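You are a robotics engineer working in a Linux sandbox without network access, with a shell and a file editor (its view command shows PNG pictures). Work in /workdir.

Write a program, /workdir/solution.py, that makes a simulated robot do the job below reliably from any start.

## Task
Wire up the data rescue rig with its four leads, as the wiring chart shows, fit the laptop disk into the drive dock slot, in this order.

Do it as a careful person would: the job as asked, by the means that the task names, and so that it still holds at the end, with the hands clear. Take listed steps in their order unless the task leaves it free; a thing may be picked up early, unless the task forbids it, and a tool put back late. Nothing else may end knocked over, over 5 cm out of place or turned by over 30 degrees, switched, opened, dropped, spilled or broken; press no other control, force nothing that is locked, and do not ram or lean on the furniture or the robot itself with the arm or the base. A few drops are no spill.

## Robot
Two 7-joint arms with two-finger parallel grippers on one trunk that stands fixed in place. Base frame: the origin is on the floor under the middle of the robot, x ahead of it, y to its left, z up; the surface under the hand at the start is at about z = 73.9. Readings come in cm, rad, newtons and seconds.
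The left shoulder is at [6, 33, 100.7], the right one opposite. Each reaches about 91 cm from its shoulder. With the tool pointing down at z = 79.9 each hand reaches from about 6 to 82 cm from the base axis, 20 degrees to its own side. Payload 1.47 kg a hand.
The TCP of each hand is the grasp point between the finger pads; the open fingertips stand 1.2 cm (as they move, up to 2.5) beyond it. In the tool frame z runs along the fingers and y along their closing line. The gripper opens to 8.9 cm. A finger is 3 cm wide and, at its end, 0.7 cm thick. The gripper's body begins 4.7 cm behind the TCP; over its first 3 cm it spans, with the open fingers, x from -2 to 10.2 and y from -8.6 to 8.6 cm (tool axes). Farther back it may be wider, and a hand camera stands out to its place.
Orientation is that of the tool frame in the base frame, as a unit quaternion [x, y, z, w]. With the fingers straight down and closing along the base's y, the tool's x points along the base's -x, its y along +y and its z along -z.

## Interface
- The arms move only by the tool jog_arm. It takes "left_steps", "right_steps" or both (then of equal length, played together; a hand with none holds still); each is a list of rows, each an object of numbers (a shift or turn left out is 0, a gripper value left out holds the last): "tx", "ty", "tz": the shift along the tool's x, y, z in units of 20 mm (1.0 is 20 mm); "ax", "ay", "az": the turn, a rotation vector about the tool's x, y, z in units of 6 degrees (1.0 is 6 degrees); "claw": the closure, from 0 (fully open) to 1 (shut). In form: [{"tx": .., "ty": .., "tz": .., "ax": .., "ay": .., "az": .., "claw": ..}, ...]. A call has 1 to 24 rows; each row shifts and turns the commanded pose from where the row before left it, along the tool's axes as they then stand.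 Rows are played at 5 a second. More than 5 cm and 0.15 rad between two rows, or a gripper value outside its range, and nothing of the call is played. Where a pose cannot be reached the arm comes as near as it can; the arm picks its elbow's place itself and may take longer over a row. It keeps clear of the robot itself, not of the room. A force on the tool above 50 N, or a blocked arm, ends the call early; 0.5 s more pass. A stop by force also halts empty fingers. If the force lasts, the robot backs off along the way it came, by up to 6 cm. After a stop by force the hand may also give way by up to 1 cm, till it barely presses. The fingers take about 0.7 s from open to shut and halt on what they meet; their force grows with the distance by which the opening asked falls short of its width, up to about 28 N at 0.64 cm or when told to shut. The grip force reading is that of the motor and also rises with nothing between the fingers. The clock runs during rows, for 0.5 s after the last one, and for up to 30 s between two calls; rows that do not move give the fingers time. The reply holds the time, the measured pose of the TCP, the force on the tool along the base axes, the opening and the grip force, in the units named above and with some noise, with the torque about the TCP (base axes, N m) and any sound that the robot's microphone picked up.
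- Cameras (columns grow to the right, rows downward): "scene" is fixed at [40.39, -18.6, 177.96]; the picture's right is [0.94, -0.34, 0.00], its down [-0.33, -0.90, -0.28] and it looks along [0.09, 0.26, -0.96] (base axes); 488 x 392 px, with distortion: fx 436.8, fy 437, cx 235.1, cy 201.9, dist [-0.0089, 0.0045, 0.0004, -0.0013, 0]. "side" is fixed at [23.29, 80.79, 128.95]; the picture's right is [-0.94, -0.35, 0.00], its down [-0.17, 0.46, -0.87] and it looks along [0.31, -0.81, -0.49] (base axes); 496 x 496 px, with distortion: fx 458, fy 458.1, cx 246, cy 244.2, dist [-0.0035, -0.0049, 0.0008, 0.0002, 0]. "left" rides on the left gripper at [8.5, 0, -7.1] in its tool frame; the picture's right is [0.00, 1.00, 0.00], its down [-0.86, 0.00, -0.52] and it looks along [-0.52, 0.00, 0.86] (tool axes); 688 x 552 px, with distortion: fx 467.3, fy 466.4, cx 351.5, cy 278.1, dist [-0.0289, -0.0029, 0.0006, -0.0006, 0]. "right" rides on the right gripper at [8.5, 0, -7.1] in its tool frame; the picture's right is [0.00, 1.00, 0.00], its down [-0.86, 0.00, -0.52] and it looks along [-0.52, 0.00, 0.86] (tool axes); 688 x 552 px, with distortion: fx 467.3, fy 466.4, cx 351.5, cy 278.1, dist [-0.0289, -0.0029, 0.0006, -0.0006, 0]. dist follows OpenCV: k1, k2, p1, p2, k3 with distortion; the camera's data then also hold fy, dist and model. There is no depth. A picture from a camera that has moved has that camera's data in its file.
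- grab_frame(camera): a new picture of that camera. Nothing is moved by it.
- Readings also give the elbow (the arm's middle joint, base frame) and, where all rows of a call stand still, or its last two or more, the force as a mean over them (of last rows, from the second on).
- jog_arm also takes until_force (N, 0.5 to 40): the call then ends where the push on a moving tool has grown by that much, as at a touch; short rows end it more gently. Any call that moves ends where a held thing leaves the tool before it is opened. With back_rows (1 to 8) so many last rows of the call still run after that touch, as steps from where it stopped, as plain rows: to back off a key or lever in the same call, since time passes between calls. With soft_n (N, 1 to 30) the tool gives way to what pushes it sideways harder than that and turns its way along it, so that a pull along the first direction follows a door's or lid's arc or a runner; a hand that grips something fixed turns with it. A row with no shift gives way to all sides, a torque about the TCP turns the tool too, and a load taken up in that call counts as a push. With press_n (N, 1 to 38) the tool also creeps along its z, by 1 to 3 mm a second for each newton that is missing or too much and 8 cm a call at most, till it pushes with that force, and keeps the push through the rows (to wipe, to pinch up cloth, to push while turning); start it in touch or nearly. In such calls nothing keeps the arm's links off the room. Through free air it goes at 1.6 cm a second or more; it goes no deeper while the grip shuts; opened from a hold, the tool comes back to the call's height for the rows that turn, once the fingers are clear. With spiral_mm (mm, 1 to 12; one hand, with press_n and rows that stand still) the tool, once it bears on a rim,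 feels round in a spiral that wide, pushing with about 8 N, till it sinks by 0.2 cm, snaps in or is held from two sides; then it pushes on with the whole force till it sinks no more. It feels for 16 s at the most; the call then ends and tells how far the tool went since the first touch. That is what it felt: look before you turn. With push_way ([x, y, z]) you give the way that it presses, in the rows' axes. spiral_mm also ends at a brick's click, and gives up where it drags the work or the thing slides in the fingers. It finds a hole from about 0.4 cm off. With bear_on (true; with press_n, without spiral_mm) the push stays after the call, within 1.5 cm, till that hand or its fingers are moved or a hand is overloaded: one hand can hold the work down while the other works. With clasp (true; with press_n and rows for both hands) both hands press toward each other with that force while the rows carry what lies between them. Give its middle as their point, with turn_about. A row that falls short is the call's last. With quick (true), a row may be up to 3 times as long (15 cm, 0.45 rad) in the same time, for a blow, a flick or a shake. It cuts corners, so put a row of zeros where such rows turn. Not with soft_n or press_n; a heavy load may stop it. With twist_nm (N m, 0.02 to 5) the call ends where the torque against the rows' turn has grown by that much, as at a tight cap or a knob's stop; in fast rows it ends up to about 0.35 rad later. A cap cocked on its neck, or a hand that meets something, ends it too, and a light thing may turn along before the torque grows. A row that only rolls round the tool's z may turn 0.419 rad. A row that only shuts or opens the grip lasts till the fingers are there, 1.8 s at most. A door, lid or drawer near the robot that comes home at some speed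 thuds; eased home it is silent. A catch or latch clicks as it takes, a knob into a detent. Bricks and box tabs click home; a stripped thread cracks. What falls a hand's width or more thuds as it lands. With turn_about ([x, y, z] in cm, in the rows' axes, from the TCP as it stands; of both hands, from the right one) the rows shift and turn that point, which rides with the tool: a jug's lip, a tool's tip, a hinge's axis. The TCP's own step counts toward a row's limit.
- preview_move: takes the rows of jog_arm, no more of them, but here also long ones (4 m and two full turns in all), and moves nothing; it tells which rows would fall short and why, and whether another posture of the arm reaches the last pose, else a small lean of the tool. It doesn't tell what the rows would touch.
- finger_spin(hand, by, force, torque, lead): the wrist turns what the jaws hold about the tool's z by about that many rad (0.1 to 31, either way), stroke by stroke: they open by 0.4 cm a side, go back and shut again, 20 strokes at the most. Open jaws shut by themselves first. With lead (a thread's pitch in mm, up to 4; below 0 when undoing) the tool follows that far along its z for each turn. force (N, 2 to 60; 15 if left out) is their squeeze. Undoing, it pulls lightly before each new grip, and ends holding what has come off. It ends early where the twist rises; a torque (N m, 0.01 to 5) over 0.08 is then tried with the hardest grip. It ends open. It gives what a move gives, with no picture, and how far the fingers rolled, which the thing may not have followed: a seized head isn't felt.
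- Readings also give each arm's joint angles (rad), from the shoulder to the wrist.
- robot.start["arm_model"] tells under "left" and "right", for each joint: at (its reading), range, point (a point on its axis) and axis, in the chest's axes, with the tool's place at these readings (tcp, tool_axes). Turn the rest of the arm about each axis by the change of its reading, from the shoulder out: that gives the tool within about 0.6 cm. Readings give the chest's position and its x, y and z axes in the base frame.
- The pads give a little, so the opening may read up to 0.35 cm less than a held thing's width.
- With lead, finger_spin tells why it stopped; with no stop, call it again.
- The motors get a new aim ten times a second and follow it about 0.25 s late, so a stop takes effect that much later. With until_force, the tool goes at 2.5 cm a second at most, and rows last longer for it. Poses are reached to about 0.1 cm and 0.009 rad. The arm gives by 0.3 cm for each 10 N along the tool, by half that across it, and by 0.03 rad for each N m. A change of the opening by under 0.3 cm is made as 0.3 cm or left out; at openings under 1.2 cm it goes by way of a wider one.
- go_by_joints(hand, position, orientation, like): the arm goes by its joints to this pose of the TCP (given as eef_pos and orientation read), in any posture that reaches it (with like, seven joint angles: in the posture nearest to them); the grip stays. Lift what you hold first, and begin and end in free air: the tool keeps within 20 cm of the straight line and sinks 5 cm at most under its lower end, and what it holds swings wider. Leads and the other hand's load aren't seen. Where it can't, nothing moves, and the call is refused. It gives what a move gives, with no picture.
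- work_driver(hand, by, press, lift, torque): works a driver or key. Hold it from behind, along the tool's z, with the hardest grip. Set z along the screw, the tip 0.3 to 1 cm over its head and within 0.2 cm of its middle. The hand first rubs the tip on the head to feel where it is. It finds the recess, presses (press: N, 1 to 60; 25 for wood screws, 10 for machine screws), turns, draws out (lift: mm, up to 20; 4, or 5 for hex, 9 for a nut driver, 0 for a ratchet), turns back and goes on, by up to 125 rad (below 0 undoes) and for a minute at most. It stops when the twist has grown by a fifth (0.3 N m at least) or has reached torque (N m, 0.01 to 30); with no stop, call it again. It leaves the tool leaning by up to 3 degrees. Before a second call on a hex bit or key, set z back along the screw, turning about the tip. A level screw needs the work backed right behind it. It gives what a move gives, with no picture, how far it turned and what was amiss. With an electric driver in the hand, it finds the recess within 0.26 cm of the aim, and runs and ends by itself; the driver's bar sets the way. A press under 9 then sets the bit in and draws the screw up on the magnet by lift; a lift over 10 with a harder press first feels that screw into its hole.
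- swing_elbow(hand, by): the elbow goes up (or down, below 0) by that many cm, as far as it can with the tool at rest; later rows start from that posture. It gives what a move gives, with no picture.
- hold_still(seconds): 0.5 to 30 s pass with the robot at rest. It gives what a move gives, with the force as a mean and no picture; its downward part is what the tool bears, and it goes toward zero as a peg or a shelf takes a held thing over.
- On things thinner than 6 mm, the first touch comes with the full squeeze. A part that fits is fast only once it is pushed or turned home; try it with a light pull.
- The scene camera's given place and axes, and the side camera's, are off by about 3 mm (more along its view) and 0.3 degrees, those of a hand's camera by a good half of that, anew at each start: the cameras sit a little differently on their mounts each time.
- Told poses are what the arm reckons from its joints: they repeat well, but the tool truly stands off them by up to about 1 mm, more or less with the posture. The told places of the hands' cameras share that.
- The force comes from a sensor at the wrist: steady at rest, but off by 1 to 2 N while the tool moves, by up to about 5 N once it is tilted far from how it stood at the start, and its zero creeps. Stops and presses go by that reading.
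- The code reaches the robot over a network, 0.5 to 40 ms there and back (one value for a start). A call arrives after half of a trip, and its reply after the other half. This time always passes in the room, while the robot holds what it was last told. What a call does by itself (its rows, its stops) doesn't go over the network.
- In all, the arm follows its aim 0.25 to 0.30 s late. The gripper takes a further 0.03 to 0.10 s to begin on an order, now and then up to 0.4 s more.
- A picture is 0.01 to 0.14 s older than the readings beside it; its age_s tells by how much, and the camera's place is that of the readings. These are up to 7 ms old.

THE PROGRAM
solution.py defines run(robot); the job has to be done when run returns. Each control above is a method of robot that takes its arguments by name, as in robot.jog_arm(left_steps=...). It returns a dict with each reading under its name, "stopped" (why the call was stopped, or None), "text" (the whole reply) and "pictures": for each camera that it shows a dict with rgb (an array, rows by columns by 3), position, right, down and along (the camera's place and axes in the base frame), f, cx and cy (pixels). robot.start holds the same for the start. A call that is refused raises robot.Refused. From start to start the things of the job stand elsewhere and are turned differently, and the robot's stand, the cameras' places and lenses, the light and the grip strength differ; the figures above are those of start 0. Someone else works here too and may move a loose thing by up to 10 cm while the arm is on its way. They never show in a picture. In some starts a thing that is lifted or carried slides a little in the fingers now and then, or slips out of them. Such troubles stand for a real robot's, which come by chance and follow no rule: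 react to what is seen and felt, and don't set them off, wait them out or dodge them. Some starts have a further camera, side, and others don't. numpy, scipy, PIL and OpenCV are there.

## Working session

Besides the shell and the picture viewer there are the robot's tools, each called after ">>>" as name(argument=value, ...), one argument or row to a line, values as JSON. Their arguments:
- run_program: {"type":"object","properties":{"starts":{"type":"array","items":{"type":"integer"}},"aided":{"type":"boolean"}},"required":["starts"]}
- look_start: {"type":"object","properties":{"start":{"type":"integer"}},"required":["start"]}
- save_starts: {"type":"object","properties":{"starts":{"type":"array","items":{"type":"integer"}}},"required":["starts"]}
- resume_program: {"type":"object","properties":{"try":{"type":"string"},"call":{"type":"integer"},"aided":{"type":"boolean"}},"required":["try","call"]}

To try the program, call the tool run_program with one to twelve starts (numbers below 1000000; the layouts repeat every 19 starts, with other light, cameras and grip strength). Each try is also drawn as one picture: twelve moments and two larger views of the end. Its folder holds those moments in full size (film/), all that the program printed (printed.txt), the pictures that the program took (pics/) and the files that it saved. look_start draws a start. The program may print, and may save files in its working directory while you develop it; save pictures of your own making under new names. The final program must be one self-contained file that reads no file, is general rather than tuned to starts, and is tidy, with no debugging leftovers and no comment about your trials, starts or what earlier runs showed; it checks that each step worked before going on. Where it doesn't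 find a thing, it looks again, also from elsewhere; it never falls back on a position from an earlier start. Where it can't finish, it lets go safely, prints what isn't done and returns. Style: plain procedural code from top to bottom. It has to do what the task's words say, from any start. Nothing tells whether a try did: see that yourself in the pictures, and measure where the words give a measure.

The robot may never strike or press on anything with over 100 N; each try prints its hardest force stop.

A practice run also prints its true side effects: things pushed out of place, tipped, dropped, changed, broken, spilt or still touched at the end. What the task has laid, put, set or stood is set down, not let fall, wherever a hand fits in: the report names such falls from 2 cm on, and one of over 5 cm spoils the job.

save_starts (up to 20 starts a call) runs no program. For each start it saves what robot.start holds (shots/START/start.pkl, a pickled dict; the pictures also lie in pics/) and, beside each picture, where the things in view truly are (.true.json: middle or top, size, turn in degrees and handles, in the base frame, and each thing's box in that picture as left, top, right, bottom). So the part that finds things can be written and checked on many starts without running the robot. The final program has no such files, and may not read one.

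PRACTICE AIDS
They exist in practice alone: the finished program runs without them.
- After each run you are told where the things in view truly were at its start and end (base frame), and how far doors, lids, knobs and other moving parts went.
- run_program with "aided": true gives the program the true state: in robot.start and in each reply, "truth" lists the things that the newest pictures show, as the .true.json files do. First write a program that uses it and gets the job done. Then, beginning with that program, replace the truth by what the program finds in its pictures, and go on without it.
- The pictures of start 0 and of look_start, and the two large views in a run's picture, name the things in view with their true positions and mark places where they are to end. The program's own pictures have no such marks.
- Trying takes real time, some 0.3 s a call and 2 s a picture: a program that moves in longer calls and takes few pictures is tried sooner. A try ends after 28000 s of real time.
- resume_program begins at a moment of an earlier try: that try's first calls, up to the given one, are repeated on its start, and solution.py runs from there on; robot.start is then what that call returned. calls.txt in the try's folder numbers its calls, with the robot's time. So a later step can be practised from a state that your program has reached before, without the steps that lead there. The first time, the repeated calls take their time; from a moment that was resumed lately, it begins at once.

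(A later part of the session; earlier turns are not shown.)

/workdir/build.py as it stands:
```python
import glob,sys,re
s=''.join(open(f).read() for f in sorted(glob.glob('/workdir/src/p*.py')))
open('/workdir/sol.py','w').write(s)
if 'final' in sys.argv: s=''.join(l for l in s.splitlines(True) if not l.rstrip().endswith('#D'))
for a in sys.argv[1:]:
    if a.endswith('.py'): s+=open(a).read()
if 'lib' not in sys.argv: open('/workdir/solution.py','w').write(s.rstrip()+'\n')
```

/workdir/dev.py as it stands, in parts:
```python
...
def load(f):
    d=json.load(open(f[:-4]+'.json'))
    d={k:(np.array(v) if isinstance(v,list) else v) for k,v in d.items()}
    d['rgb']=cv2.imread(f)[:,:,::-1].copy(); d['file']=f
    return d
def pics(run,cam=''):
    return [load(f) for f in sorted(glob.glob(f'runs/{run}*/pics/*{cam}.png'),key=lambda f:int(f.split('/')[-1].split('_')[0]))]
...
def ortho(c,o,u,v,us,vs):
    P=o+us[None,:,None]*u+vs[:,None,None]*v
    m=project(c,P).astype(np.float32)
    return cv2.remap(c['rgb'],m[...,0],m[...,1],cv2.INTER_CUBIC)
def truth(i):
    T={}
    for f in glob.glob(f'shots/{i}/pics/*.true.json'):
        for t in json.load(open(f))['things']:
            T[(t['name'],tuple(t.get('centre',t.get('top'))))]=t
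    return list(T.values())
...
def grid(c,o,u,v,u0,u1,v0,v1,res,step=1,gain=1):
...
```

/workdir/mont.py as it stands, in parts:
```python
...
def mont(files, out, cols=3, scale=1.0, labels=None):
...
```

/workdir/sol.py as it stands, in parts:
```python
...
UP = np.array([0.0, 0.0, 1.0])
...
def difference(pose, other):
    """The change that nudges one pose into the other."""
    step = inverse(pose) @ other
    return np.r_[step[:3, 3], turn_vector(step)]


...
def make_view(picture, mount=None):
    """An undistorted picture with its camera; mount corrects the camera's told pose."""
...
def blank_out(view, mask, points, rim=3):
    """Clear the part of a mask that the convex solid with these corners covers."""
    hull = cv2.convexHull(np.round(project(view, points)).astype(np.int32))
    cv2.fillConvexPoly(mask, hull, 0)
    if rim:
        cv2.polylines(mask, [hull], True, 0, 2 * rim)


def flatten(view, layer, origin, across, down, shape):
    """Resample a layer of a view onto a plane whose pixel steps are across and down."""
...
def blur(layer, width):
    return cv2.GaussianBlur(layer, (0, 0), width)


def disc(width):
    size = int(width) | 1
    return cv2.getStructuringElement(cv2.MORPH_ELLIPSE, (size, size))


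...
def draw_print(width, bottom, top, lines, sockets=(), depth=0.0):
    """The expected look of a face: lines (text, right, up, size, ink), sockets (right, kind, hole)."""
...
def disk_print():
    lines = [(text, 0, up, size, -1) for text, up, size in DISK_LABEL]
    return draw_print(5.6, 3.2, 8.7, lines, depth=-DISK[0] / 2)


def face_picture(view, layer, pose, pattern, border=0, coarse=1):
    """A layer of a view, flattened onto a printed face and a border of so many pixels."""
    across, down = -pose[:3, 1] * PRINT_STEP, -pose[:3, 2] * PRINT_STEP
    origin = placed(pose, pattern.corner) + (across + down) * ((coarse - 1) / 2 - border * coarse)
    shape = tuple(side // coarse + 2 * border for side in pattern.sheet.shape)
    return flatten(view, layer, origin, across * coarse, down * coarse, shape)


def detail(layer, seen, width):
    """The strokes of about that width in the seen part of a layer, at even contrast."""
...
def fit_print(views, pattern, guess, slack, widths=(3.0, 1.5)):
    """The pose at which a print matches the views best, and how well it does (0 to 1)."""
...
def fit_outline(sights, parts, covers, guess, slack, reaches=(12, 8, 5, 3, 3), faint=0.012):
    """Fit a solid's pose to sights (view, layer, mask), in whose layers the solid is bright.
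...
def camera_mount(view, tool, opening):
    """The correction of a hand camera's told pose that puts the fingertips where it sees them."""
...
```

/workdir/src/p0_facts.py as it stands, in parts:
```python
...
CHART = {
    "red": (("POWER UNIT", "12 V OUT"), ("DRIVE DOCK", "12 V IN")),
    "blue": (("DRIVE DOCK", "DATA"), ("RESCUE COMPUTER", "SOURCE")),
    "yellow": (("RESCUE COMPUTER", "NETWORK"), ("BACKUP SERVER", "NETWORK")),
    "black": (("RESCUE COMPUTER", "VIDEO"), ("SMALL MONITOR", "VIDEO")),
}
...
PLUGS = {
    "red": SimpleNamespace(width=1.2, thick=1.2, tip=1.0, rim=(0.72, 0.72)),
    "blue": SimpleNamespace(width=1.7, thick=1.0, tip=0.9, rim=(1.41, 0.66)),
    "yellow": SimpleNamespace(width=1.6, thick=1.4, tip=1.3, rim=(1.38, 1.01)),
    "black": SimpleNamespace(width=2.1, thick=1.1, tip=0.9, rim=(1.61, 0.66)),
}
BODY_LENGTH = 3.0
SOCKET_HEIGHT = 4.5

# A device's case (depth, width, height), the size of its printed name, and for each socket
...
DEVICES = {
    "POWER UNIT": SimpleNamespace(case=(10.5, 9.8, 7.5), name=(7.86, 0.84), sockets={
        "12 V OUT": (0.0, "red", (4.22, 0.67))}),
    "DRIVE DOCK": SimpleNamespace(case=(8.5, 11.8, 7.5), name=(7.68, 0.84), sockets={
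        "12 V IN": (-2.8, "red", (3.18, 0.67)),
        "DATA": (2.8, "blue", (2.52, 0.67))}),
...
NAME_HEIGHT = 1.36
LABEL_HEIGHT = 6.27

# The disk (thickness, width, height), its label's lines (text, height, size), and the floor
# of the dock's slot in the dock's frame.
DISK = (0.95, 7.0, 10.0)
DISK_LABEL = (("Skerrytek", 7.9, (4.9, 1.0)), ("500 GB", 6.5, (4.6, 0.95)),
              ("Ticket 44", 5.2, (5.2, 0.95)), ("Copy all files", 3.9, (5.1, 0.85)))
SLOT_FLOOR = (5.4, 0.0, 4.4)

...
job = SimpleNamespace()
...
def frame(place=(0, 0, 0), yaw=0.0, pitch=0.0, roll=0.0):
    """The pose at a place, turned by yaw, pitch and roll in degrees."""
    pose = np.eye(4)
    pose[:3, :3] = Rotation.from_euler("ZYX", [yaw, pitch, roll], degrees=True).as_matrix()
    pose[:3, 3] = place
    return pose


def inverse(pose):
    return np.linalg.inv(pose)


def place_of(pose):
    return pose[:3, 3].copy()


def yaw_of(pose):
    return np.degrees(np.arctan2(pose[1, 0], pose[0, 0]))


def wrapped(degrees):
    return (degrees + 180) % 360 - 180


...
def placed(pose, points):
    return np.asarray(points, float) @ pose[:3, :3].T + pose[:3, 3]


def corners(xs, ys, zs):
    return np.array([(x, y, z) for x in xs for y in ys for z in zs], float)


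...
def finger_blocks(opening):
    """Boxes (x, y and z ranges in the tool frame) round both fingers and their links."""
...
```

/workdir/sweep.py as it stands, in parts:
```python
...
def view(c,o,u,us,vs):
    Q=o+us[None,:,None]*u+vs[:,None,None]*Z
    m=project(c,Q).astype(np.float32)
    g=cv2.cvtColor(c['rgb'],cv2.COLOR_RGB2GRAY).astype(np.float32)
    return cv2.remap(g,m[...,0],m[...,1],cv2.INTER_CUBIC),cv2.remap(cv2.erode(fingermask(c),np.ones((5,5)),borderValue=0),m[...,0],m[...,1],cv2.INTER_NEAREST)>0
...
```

View /workdir/v/a.png

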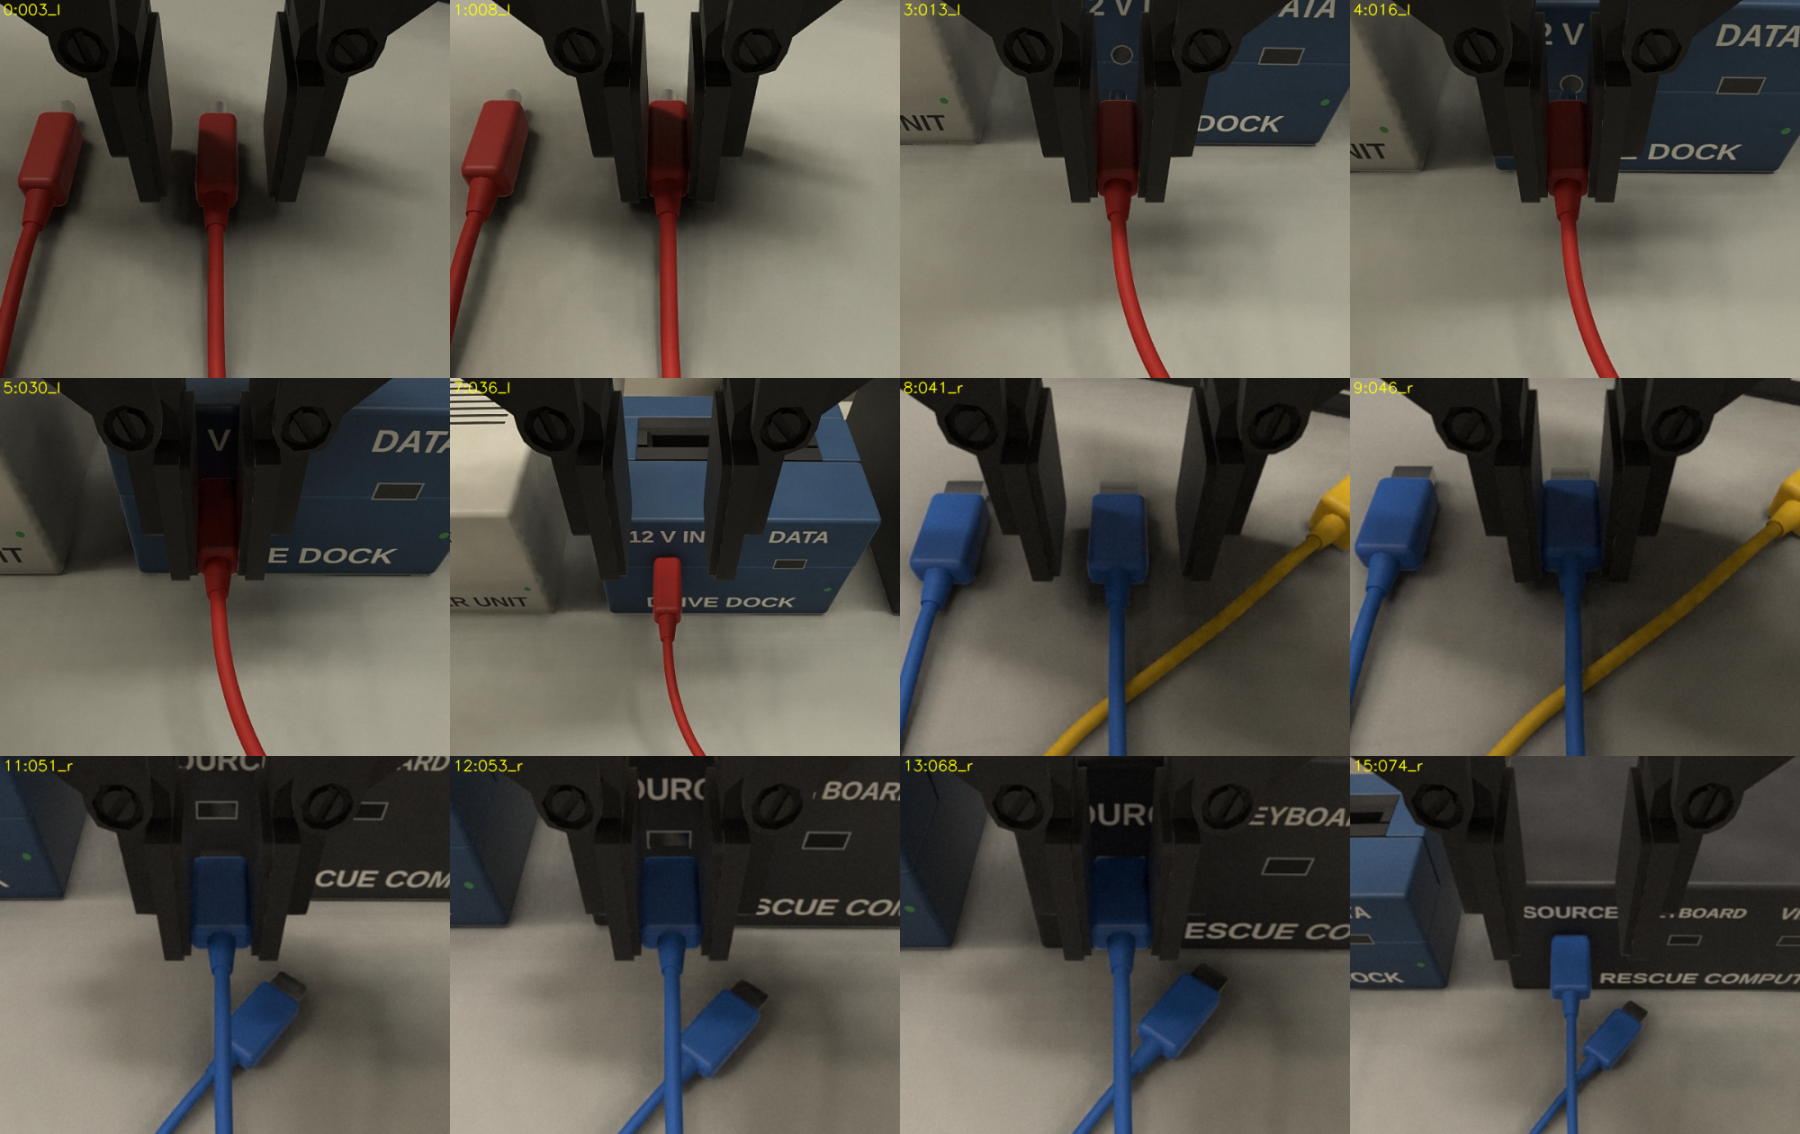

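```bash
cd /workdir && cat > src/p2_find.py <<'E'
# ----------------------------------------------------------------------------------------
# Finding things by their colour
# ----------------------------------------------------------------------------------------

MAP_STEP = 0.1


def colour_layer(view, colour):
    """How strongly each pixel has a lead's colour: about 0.6 on the lead and 0 on the table."""
    smooth = blur(view.rgb, 0.9)
    red, green, blue = smooth.transpose(2, 0, 1)

    def lead(one, other):
        return (one - other) / (one + other + 0.04)

    if colour == "red":
        return lead(red, green) - np.abs(lead(green, blue)) / 2
    if colour == "yellow":
        return lead(np.minimum(red, green), blue)
    if colour == "blue":
        return np.minimum(lead(blue, red), 3 * lead(blue, green))
    light = smooth.max(2)
    coarse = cv2.resize(light, None, fx=1 / 8, fy=1 / 8, interpolation=cv2.INTER_AREA)
    ground = blur(cv2.morphologyEx(coarse, cv2.MORPH_CLOSE, disc(17)), 2)
    tint = np.maximum(lead(light, smooth.min(2)) - 0.15, 0)
    return 1 - light / cv2.resize(ground, light.shape[::-1]).clip(0.3) - 2 * tint


def table_map(view, layer, middle, height, half):
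    """A layer as it would lie at that height, within half of a place; rows run along y."""
    size = 2 * round(half / MAP_STEP) + 1
    return flatten(view, layer, np.r_[middle[:2] - half, height], (MAP_STEP, 0, 0),
                   (0, MAP_STEP, 0), (size, size))


def view_middle(view, height):
    """Where a view's axis comes down to that height."""
    along = view.pose[:3, 2]
    return place_of(view.pose) + along * (height - view.pose[2, 3]) / min(along[2], -0.3)


def patch_of(view, mask, height, least_width):
    """The middle of the largest patch of a mask that is at least so wide, or None."""
    middle, half = view_middle(view, height), 45
    flat = table_map(view, mask.astype(np.uint8) * view.open, middle, height, half)
    flat = cv2.morphologyEx(flat, cv2.MORPH_OPEN, disc(least_width / MAP_STEP))
    count, _, stats, centres = cv2.connectedComponentsWithStats(flat)
    if count < 2:
        return None
    largest = 1 + stats[1:, cv2.CC_STAT_AREA].argmax()
    return np.r_[middle[:2] - half + centres[largest] * MAP_STEP, height]


@lru_cache(None)
def plug_shape(colour):
    """A plug's body and strain relief, and apart from them its metal tip and cable."""
    plug, rounding = PLUGS[colour], 0.15
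    core = corners((rounding - BODY_LENGTH, -rounding),
                   np.array([-1, 1]) * (plug.width / 2 - rounding),
                   np.array([-1, 1]) * (plug.thick / 2 - rounding))
    ball = np.array([way / np.linalg.norm(way) for way in corners(*[(-1, 0, 1)] * 3) if way.any()])
    body = (core[:, None] + rounding * ball).reshape(-1, 3)

    def rod(*rings):
        return np.array([(x, radius * np.cos(angle), radius * np.sin(angle))
                         for x, radius in rings for angle in np.arange(16) * np.pi / 8])

    wide, high = np.array(plug.rim) / 2 - 0.07
    tip = corners((0, plug.tip), (-wide, wide), (-high, high))
    relief = rod((-BODY_LENGTH, 0.39), (-BODY_LENGTH - RELIEF_LENGTH, 0.28))
    cable = rod((-BODY_LENGTH - RELIEF_LENGTH, 0.25), (-BODY_LENGTH - RELIEF_LENGTH - 1, 0.3))
    return [body, relief], [tip, cable]


@lru_cache(None)
def plug_stencils(colour, yaw):
    """Map weights for where a plug of that yaw shows its colour, and for where it does not."""
    across, along = np.mgrid[-42:43, -42:43] * MAP_STEP
    cosine, sine = np.cos(np.radians(yaw)), np.sin(np.radians(yaw))
    ahead = along * cosine + across * sine
    aside = np.abs(across * cosine - along * sine)
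    end, half = BODY_LENGTH / 2, PLUGS[colour].width / 2
    outside = np.maximum(np.abs(ahead) - end, aside - half)
    body = outside < 0
    tail = (ahead < -end) & (ahead > -end - 2.4) & (aside < 0.22)
    flanks = (outside > 0.3) & (outside < 0.8) & (aside > 0.55) & (ahead < end)
    nose = (ahead > end + 1.2) & (ahead < end + 2.4) & (aside < 0.4)
    return (np.float32(0.7 * body / body.sum() + 0.3 * tail / tail.sum()),
            np.float32(0.85 * flanks / flanks.sum() + 0.15 * nose / nose.sum()))


def plug_guesses(view, colour, layer, mask):
    """The likeliest poses of plugs that lie on the table, with their scores, best first."""
    height = job.table + PLUGS[colour].thick / 2
    middle, half = view_middle(view, height), min(36, view.pose[2, 3] - height)
    coloured, plain = (table_map(view, np.float32(part * mask), middle, height, half)
                       for part in (layer > 0.33, layer <= 0.33))
    yaws = range(-180, 180, 10)
    scores, best_yaw = np.zeros(coloured.shape, np.float32), np.zeros(coloured.shape)
    for yaw in yaws:
        inside, around = plug_stencils(colour, yaw)
        score = cv2.filter2D(coloured, -1, inside) ** 2 * cv2.filter2D(plain, -1, around)
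        best_yaw[score > scores] = yaw
        scores = np.maximum(scores, score)
    guesses = []
    while len(guesses) < 5 and scores.max() > 0.3:
        _, score, _, (column, row) = cv2.minMaxLoc(scores)
        place = np.r_[middle[:2] - half + np.array([column, row]) * MAP_STEP, height]
        yaw = best_yaw[row, column]
        guesses.append((score, frame(place, yaw) @ frame((BODY_LENGTH / 2, 0, 0))))
        cv2.ellipse(scores, (column, row), (28, 11), yaw, 0, 360, 0, -1)
    return guesses


def plug_middle(pose):
    return placed(pose, (-BODY_LENGTH / 2, 0, 0))


def plugs_in(view, colour):
    """The loose plugs of one colour that a view shows, the surest first."""
    sight = view, colour_layer(view, colour), table_mask(view)
    plugs = []
    for score, guess in plug_guesses(view, colour, *sight[1:]):
        pose, share = fit_outline([sight], *plug_shape(colour), guess, [0.5, 0.5, 0, 0, 0, 0.2],
                                  reaches=(9, 6, 4, 3))
        if share > 0.3 and score + share > 0.9:
            plugs.append(SimpleNamespace(pose=pose, sureness=score + share, sights=[sight]))
    plugs.sort(key=lambda plug: -plug.sureness)
    return [plug for index, plug in enumerate(plugs)
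            if all(np.linalg.norm(plug_middle(plug.pose) - plug_middle(other.pose)) > 1.1
                   for other in plugs[:index])]


def table_mask(view):
    """Where a view can show loose leads: not on the fingers, the rig, the disk or fitted plugs."""
    mask = view.open.copy()
    for pose, block in solid_things():
        blank_out(view, mask, placed(pose, corners(*block)), rim=2)
    return mask


def socket_pose(socket):
    """The pose of a plug that is fully home in a socket (device, label)."""
    name, label = socket
    return job.devices[name] @ frame((0, -DEVICES[name].sockets[label][0], SOCKET_HEIGHT))


def solid_things():
    """Boxes (pose and ranges) round the devices, the fitted plugs and the disk in its stand."""
    boxes = []
    for name, pose in job.devices.items():
        deep, wide, high = DEVICES[name].case
        boxes.append((pose, ((0, deep), (-wide / 2, wide / 2), (0, high))))
        if name == "SMALL MONITOR":
            boxes.append((pose, SCREEN))
    for socket, colour in job.fitted.items():
        wide, high = PLUGS[colour].width / 2, PLUGS[colour].thick / 2
        boxes.append((socket_pose(socket), ((-BODY_LENGTH, 0), (-wide, wide), (-high, high))))
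        boxes.append((socket_pose(socket), ((-BODY_LENGTH - RELIEF_LENGTH - 0.5, -BODY_LENGTH),
                                            (-0.35, 0.35), (-0.35, 0.35))))
    if job.stand is not None:
        boxes += [(job.stand, block) for block in STAND]
    if job.disk is not None:
        boxes.append((job.disk, DISK_BOX))
    return boxes


E
python - <<'E'
s=open('/workdir/src/p0_facts.py').read()
s=s.replace('BODY_LENGTH = 3.0\n','BODY_LENGTH = 3.0\nRELIEF_LENGTH = 1.2\n')
s=s.replace('LABEL_HEIGHT = 6.27\n','LABEL_HEIGHT = 6.27\nSCREEN = ((7.0, 10.0), (-16.5, 6.5), (7.0, 23.5))\n')
s=s.replace('SLOT_FLOOR =','DISK_BOX = ((-0.5, 0.5), (-3.5, 3.5), (0.0, 10.0))\nSTAND = (((-3.0, 3.0), (-4.8, 4.8), (-0.7, -0.2)), ((-1.6, 1.6), (-4.5, 4.5), (-0.7, 2.1)))\nSLOT_FLOOR =')
open('/workdir/src/p0_facts.py','w').write(s)
E
cat > t_plugs.py <<'E'
import sol; from sol import *; import dev, pickle, time,sys; from mont import mont
np.set_printoptions(precision=2,suppress=True,linewidth=160)
ims=[]; R={}
for i in range(20):
    d=pickle.load(open(f'shots/{i}/start.pkl','rb')); T=dev.truth(i)
    slot=[t for t in T if 'slot' in t['name']][0]; job.table=slot['top'][2]-4.4
    D=frame(slot['top'],(slot['yaw']+180)%180-90)@frame(-np.array(SLOT_FLOOR))
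    job.devices={n:D@frame((0,-o,0)) for n,o in zip(DEVICES,(-14,0,20.6,40.2,55.3))}; job.fitted={}
    k=[t for t in T if t['name']=='laptop disk'][0]; job.stand=job.disk=frame(np.array(k['centre'])-[0,0,5],k['yaw']+90)
    R[i]=(job.table,job.devices,job.disk)
    out=f'{i}'
    for h,cols in (('left',('red','blue')),('right',('yellow','black'))):
        v=make_view(d['pictures'][h]); P=np.eye(4); P[:3,:3]=Rotation.from_quat(d[h+'_orientation']).as_matrix(); P[:3,3]=d[h+'_eef_pos']
        v.pose=v.pose@camera_mount(v,P,8.88)[0]
        for b in finger_blocks(8.88): blank_out(v,v.open,placed(P,corners(*b)))
        for c in cols:
            out+=f' |{c[:3]}'
            for p in plugs_in(v,c):
                cen=placed(p.pose,((PLUGS[c].tip-3)/2,0,0)); t=min([t for t in T if c in t['name'] and 'plug' in t['name']],key=lambda t:np.linalg.norm(cen-t['centre']))
                out+=f" {p.sureness:.2f}:{np.linalg.norm((cen-t['centre'])[:2]):.1f},{wrapped(yaw_of(p.pose)-t['yaw']-90):.0f}"
        if i in (0,7,9): ims+=[(np.clip(colour_layer(v,c)*(.4+.6*table_mask(v))+.15*table_mask(v),0,1)*255).astype(np.uint8)[::-1,::-1] for c in cols]
    print(out)
pickle.dump(R,open('v/R.pkl','wb'))
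mont(ims,'v/a.png',4,.6)
E
python build.py lib && time python t_plugs.py
```

```text
0 |red 1.58:0.1,-1 1.54:0.0,-0 |blu 1.84:0.1,-1 1.76:0.2,-1 |yel 1.51:0.3,2 1.42:0.3,1 |bla 1.98:0.1,-0 1.97:0.1,-1 0.97:40.6,152
1 |red 1.55:0.1,1 1.53:0.1,2 |blu 1.65:0.1,0 1.65:0.0,-0 |yel |bla 1.95:0.1,-1 1.94:0.1,-1 1.30:58.1,-120
2 |red 1.64:0.2,-1 1.56:0.1,-0 |blu 1.80:0.1,-0 1.78:0.1,-1 |yel 1.86:0.1,-2 1.84:0.1,-1 |bla 1.95:0.0,1 0.98:45.8,-77 0.91:52.4,112
3 |red 1.63:0.2,1 1.62:0.3,2 |blu 1.88:0.4,-1 1.81:0.4,-1 |yel 1.61:0.2,1 1.59:0.2,1 |bla 1.99:0.1,-1 1.97:0.1,0
4 |red 1.76:0.1,1 1.75:0.2,2 |blu 1.88:0.2,-2 1.78:0.2,-0 |yel 1.82:0.2,1 1.82:0.2,-0 |bla 1.85:0.1,-0 1.73:0.1,-1 0.97:3.8,177
5 |red 1.70:0.4,-1 1.67:0.0,1 |blu 1.83:0.2,-2 1.82:0.2,-1 |yel 1.82:0.2,-1 1.76:0.2,-0 |bla 1.99:0.1,-0 1.85:0.1,-1
6 |red 1.65:0.3,0 1.58:0.1,2 |blu 1.74:0.1,-1 1.72:0.2,1 |yel 1.61:0.2,-1 1.59:0.2,1 |bla 1.99:0.1,-0 1.94:0.0,-0
7 |red 1.74:0.2,-2 1.68:0.1,-1 |blu 1.70:0.1,-2 1.67:0.2,-3 |yel 1.50:0.2,-4 1.48:0.2,-4 |bla 1.78:0.6,-1 1.67:0.4,-1 1.18:42.7,-110 1.01:38.5,72
8 |red 1.59:0.1,-1 1.57:0.1,1 |blu 1.77:0.1,-0 1.77:0.1,-1 |yel 1.66:0.1,-0 1.65:0.0,-1 |bla 1.96:0.1,0 1.91:0.1,-0
9 |red 1.68:0.0,-0 1.68:0.2,1 |blu 1.74:0.1,-1 1.71:0.2,-1 |yel 1.75:0.3,-1 1.65:0.3,0 |bla 1.94:0.2,-1 1.92:0.2,0 1.13:38.7,-72
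10 |red 1.47:0.1,2 1.41:0.1,1 |blu 1.71:0.1,-1 1.65:0.1,-1 |yel 1.76:0.1,-0 1.70:0.1,-0 |bla 1.14:51.3,-34 0.96:46.4,72
11 |red 1.73:0.2,-1 1.70:0.3,-1 |blu 1.81:0.2,0 1.72:0.2,0 |yel 1.69:0.1,1 1.48:0.1,0 |bla 1.91:0.0,-0 1.90:0.0,-1
12 |red 1.70:0.2,1 1.64:0.2,0 |blu 1.78:0.1,-1 1.77:0.1,-1 |yel 1.71:0.1,1 1.66:0.2,1 |bla 1.95:0.1,-0 1.91:0.1,-1
13 |red 1.37:0.2,1 1.29:0.1,2 |blu 1.29:0.1,0 1.28:0.1,-3 |yel 1.63:0.2,-1 1.56:0.2,1 |bla 1.93:0.1,-1 1.92:0.1,-0 0.93:36.9,-65
14 |red 1.61:0.2,-1 1.61:0.1,-0 0.93:3.3,-169 |blu 1.68:0.1,-0 1.64:0.1,1 |yel 1.80:0.2,-1 1.72:0.1,-0 |bla 1.98:0.0,-1 1.90:0.1,-1 0.91:3.9,176
15 |red 1.64:0.1,-1 1.62:0.1,0 |blu 1.83:0.2,-1 1.80:0.2,-1 |yel 1.80:0.2,0 1.78:0.2,1 |bla 1.99:0.1,-1 1.97:0.1,-1
16 |red 1.72:0.1,-1 1.67:0.3,-1 |blu 1.82:0.2,-0 1.81:0.1,-0 |yel 1.72:0.3,-1 1.70:0.2,0 |bla 1.93:0.3,-1 1.93:0.3,-0
17 |red 1.74:0.1,-1 1.71:0.1,-1 |blu 1.74:0.1,-2 |yel 1.69:0.3,4 1.57:0.3,5 |bla 1.92:0.5,-0 1.91:0.4,0
18 |red 1.56:0.2,2 1.47:0.1,2 |blu 1.78:0.3,-1 1.75:0.2,-1 |yel 1.81:0.3,0 1.79:0.3,2 |bla 1.94:0.1,-1 1.94:0.1,-0 1.05:53.9,2 0.94:54.0,99
19 |red 1.63:0.0,-0 1.58:0.0,0 |blu 1.87:0.2,-0 1.84:0.3,-1 |yel 1.74:0.1,0 1.66:0.2,1 |bla 1.99:0.1,0 1.99:0.1,-0 1.25:56.8,-106 1.22:62.4,88 1.08:50.9,-22
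real	1m3.235s
user	1m3.545s
sys	0m0.228s
```

View /workdir/v/a.png

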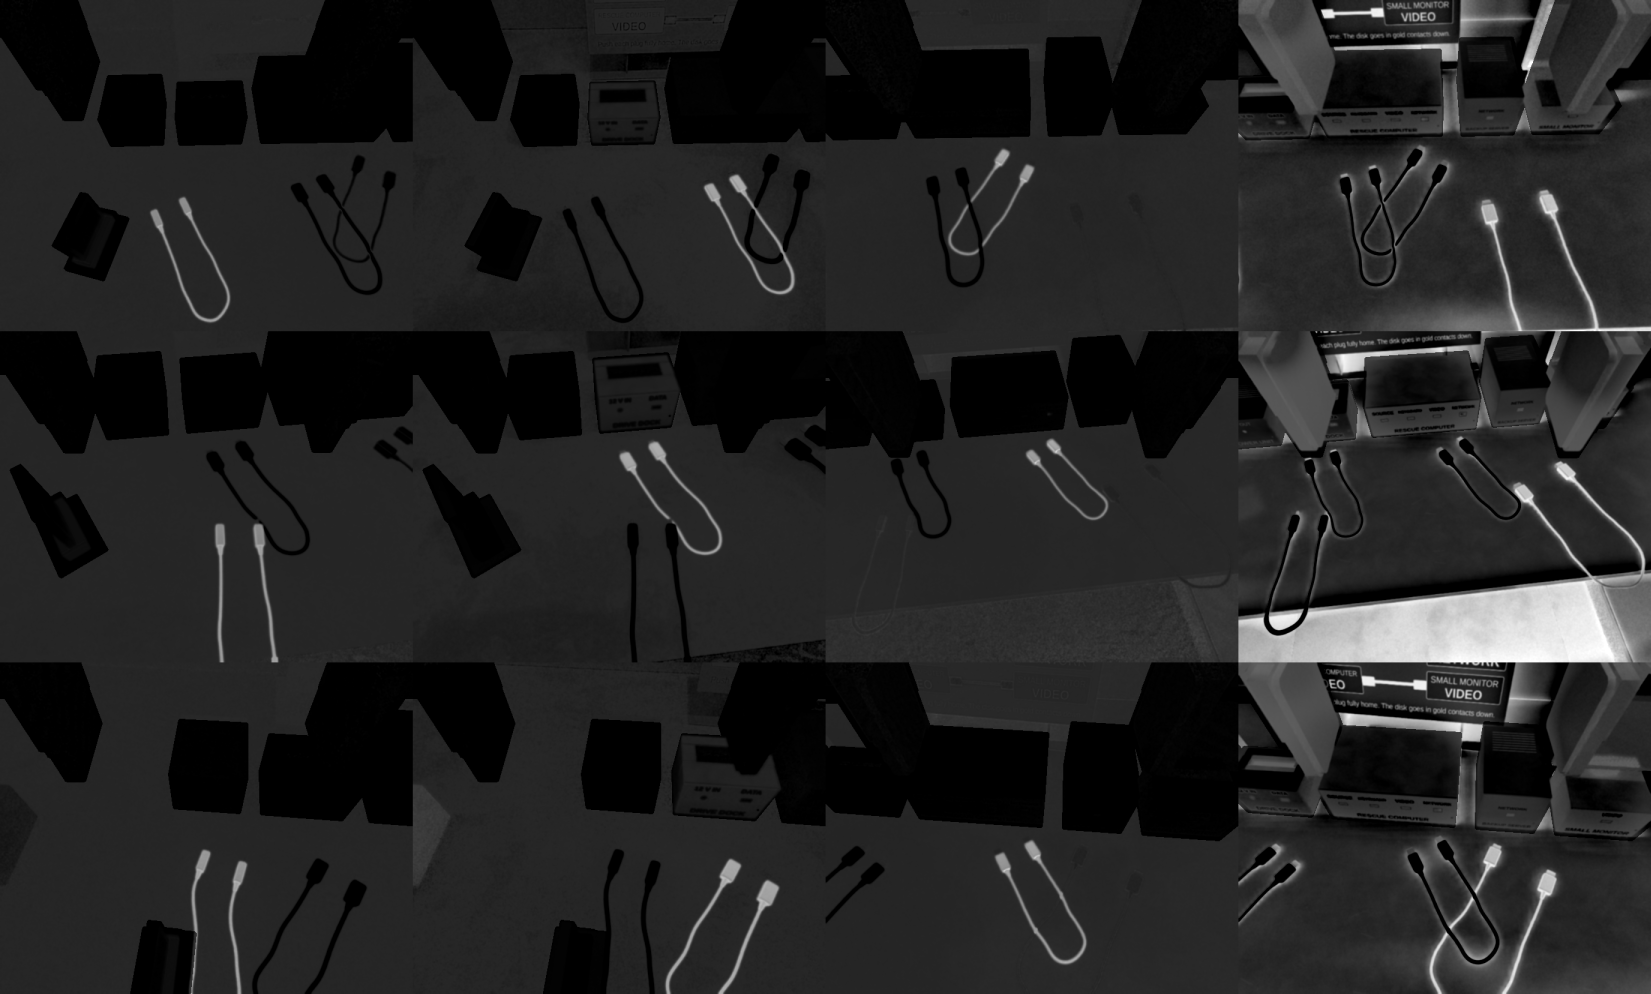

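```bash
cd /workdir && cat > t_disk.py <<'E'
import sol; from sol import *; import dev, pickle, time; from mont import mont
np.set_printoptions(precision=3,suppress=True,linewidth=160)
D=frame((43,40.7,74.6),76)
P=[c for c in dev.pics('002') if '021_left' in c['file']]+[c for c in dev.pics('006','left')][1:]
print([c['file'] for c in P])
m=np.array([-0.099,-0.059,0.21]); ims=[]
for c in P[:2]:
    c['position']=c['position']+m[0]*c['right']+m[1]*c['down']+m[2]*c['along']
    ims.append(dev.grid(c,placed(D,(-.475,0,0)),-D[:3,1],UP,-5.5,5.5,-1,11,.022))
ims+=[dev.up(c) for c in P[:1]+P[3:6]]
mont(ims,'v/a.png',3,.9)
E
python t_disk.py
```

```text
['runs/002_start0/pics/021_left.png', 'runs/006_start0/pics/300_left.png', 'runs/006_start0/pics/303_left.png', 'runs/006_start0/pics/305_left.png', 'runs/006_start0/pics/311_left.png', 'runs/006_start0/pics/313_left.png', 'runs/006_start0/pics/330_left.png', 'runs/006_start0/pics/334_left.png']
```

View /workdir/v/a.png

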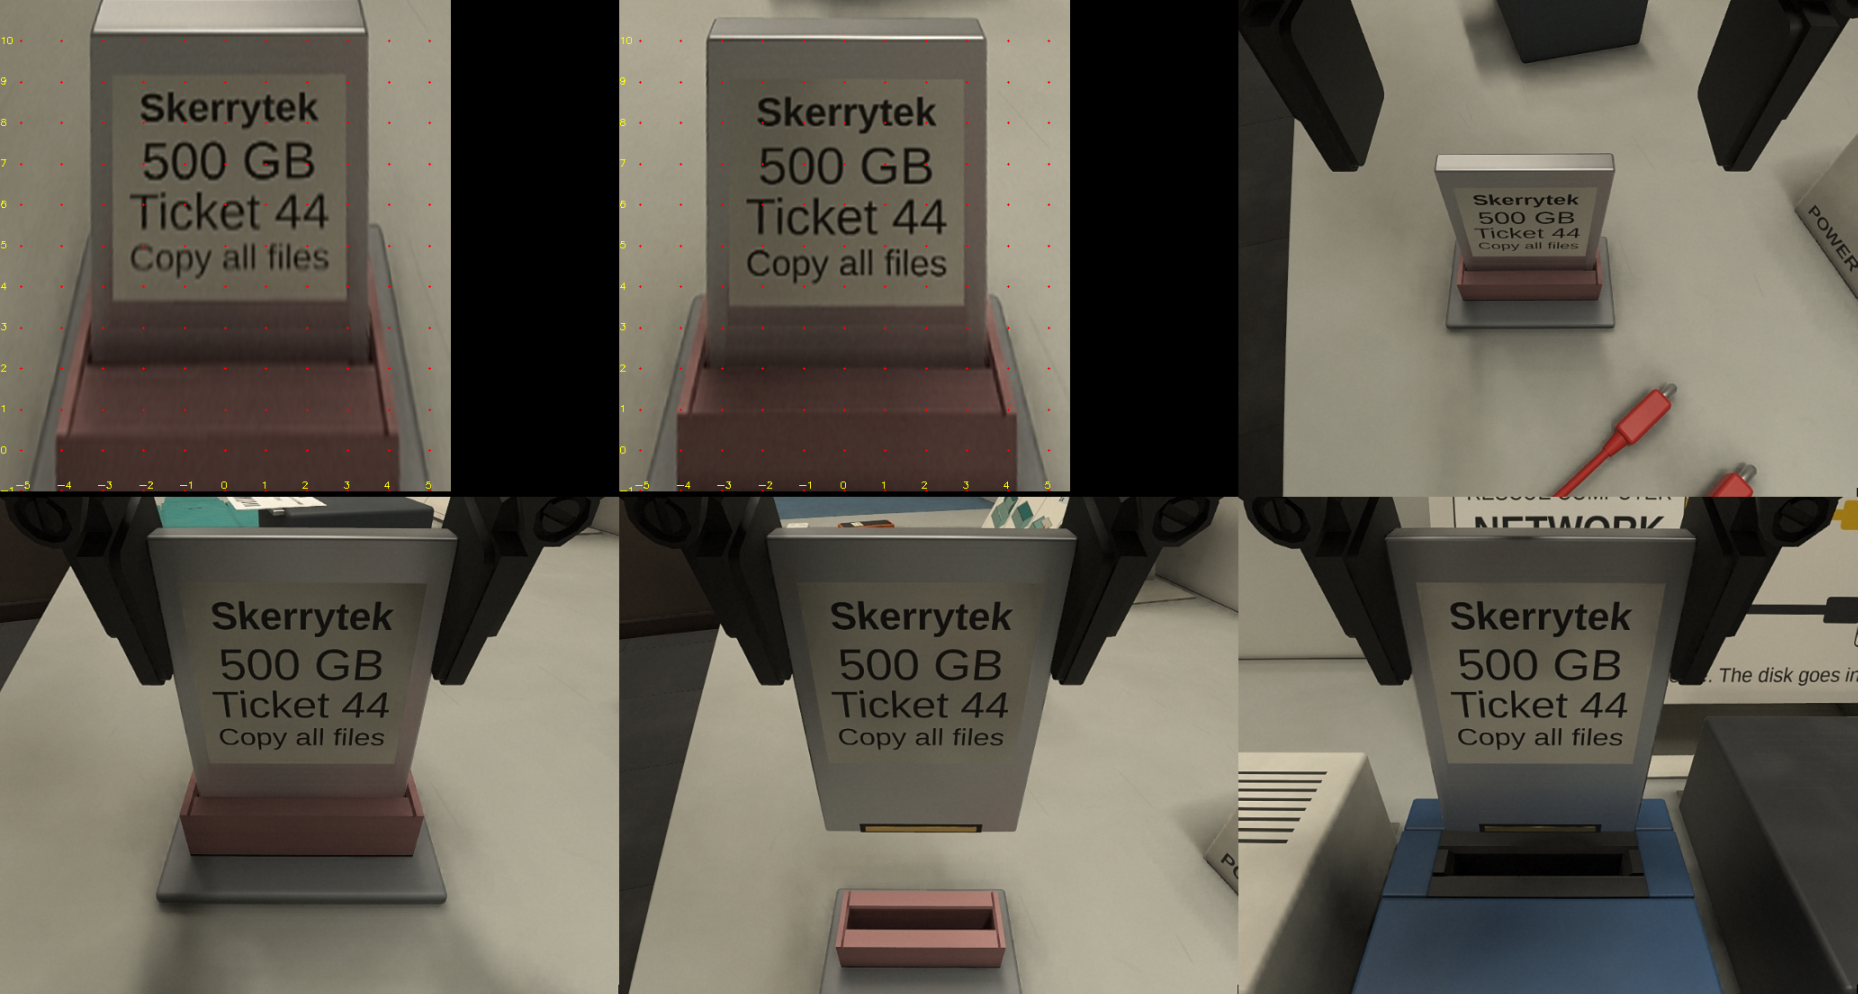

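```bash
cd /workdir && cat > t_disk2.py <<'E'
import sol; from sol import *; import dev, pickle, time; from mont import mont
from scipy.optimize import minimize
np.set_printoptions(precision=3,suppress=True,linewidth=160)
D=frame((43,40.7,74.6),76)
P=[c for c in dev.pics('002') if '021_left' in c['file']]+[c for c in dev.pics('006','left')][1:]
M=frame([-0.099,-0.059,0.21]); V=[make_view(c,M) for c in P]
L=[["Skerrytek", 8.13, (4.4, .92)], ["500 GB", 6.92, (4.2, 0.93)],["Ticket 44", 5.7, (4.9, 0.95)], ["Copy all files", 4.45, (4.9, 0.87)]]
sol.DISK_LABEL=L; p=disk_print()
for v in V[:4]:
    Q,s=fit_print([v],p,D,[1,1,1,.1,.1,.1]); print(difference(D,Q)*[1,1,1,57,57,57],s)
Q,s=fit_print([V[2]],p,D,[0,1,0,0,0,.1]); f=face_picture(V[2],V[2].grey,Q,p); one=np.ones_like(f); F=detail(f,one,1.5)
for k,l in enumerate(L):
    def cost(x):
        s=detail(draw_print(5.6,3.7,8.9,[(l[0],0,x[0],x[1:],-1)]).sheet if False else draw_print(5.6,3.2,8.7,[(l[0],0,x[0],x[1:],-1)]).sheet,one,1.5)
        return -(s*F).sum()/np.linalg.norm(s)
    x0=np.r_[l[1],l[2]]; r=minimize(cost,x0,method='Nelder-Mead',options=dict(initial_simplex=np.vstack([x0,x0-.05*np.eye(3)]),xatol=.005,fatol=1)); print(l[0],r.x,r.fun,cost(x0))
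R=pickle.load(open('v/R.pkl','rb')); ims=[]
for i in range(19):
    d=pickle.load(open(f'shots/{i}/start.pkl','rb')); D=R[i][2]
    ims.append(dev.grid(d['pictures']['left'],placed(D,(-.475,0,0)),-D[:3,1],UP,-4.5,4.5,1,11,.06,step=20) if 0 else dev.ortho({k:np.array(v) for k,v in d['pictures']['left'].items()},placed(D,(-.475,0,0)),-D[:3,1],UP,np.arange(-4.5,4.5,.06),np.arange(11,0,-.06))[:,:,::-1])
mont(ims,'v/a.png',10,1)
E
python t_disk2.py
```

```text
[ 0.127  0.217 -0.056  2.482  0.251  1.879] 0.7036567
[-0.061  0.226  0.132  2.16  -0.249  2.179] 0.7475389
[ 0.016  0.164  0.041  1.714 -0.668  2.358] 0.7728305
[-0.003  0.156  0.036  1.659 -0.424  2.353] 0.7864076
Skerrytek [8.144 4.408 0.874] -30.188663482666016 -28.660606
500 GB [6.92  4.192 0.955] -39.244293212890625 -38.386894
Ticket 44 [5.686 4.9   0.961] -44.22376251220703 -43.82966
Copy all files [4.467 4.848 0.873] -36.78236770629883 -35.99018
```

View /workdir/v/a.png

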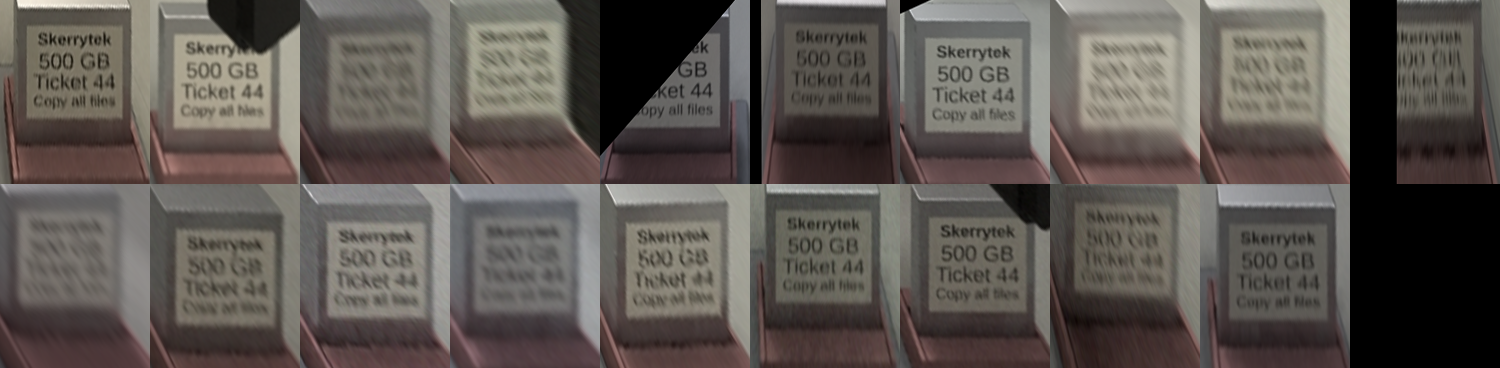

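```bash
cd /workdir && python - <<'E'
s=open('/workdir/src/p0_facts.py').read()
i=s.index('DISK_LABEL ='); j=s.index('DISK_BOX')
s=s[:i]+'''DISK_LABEL = (("Skerrytek", 8.14, (4.41, 0.88)), ("500 GB", 6.92, (4.2, 0.95)),
              ("Ticket 44", 5.69, (4.9, 0.96)), ("Copy all files", 4.46, (4.87, 0.87)))
'''+s[j:]
open('/workdir/src/p0_facts.py','w').write(s)
E
cat > t_lay.py <<'E'
from sol import *; import dev,pickle; from mont import mont
R=pickle.load(open('v/R.pkl','rb')); ims=[]
for i in range(19):
    job.table,job.devices,job.disk=R[i]; D=job.devices['DRIVE DOCK']
    d=pickle.load(open(f'shots/{i}/start.pkl','rb'))
    us=np.arange(-32,76,.2); vs=np.arange(3,-38,-.2)
    a,b=[dev.ortho({k:np.array(v) for k,v in d['pictures'][h].items()},place_of(D)+.4*UP,-D[:3,1],D[:3,0],us,vs)[:,:,::-1] for h in ('left','right')]
    im=np.where(((us[None,:]<12)&(a.sum(2)>0)|(b.sum(2)==0))[...,None],a,b).copy()
    for c,ss in CHART.items():
        for s in ss:
            y=-(inverse(D)@socket_pose(s))[1,3]; cv2.line(im,(int((y+32)*5),5),(int((y+32)*5),30),dict(red=(0,0,255),blue=(255,80,0),yellow=(0,255,255),black=(255,0,255))[c],3)
    ims.append(im)
mont(ims,'v/a.png',3,1,labels=list(range(19)))
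E
python t_lay.py
```

```text
(no output)
```

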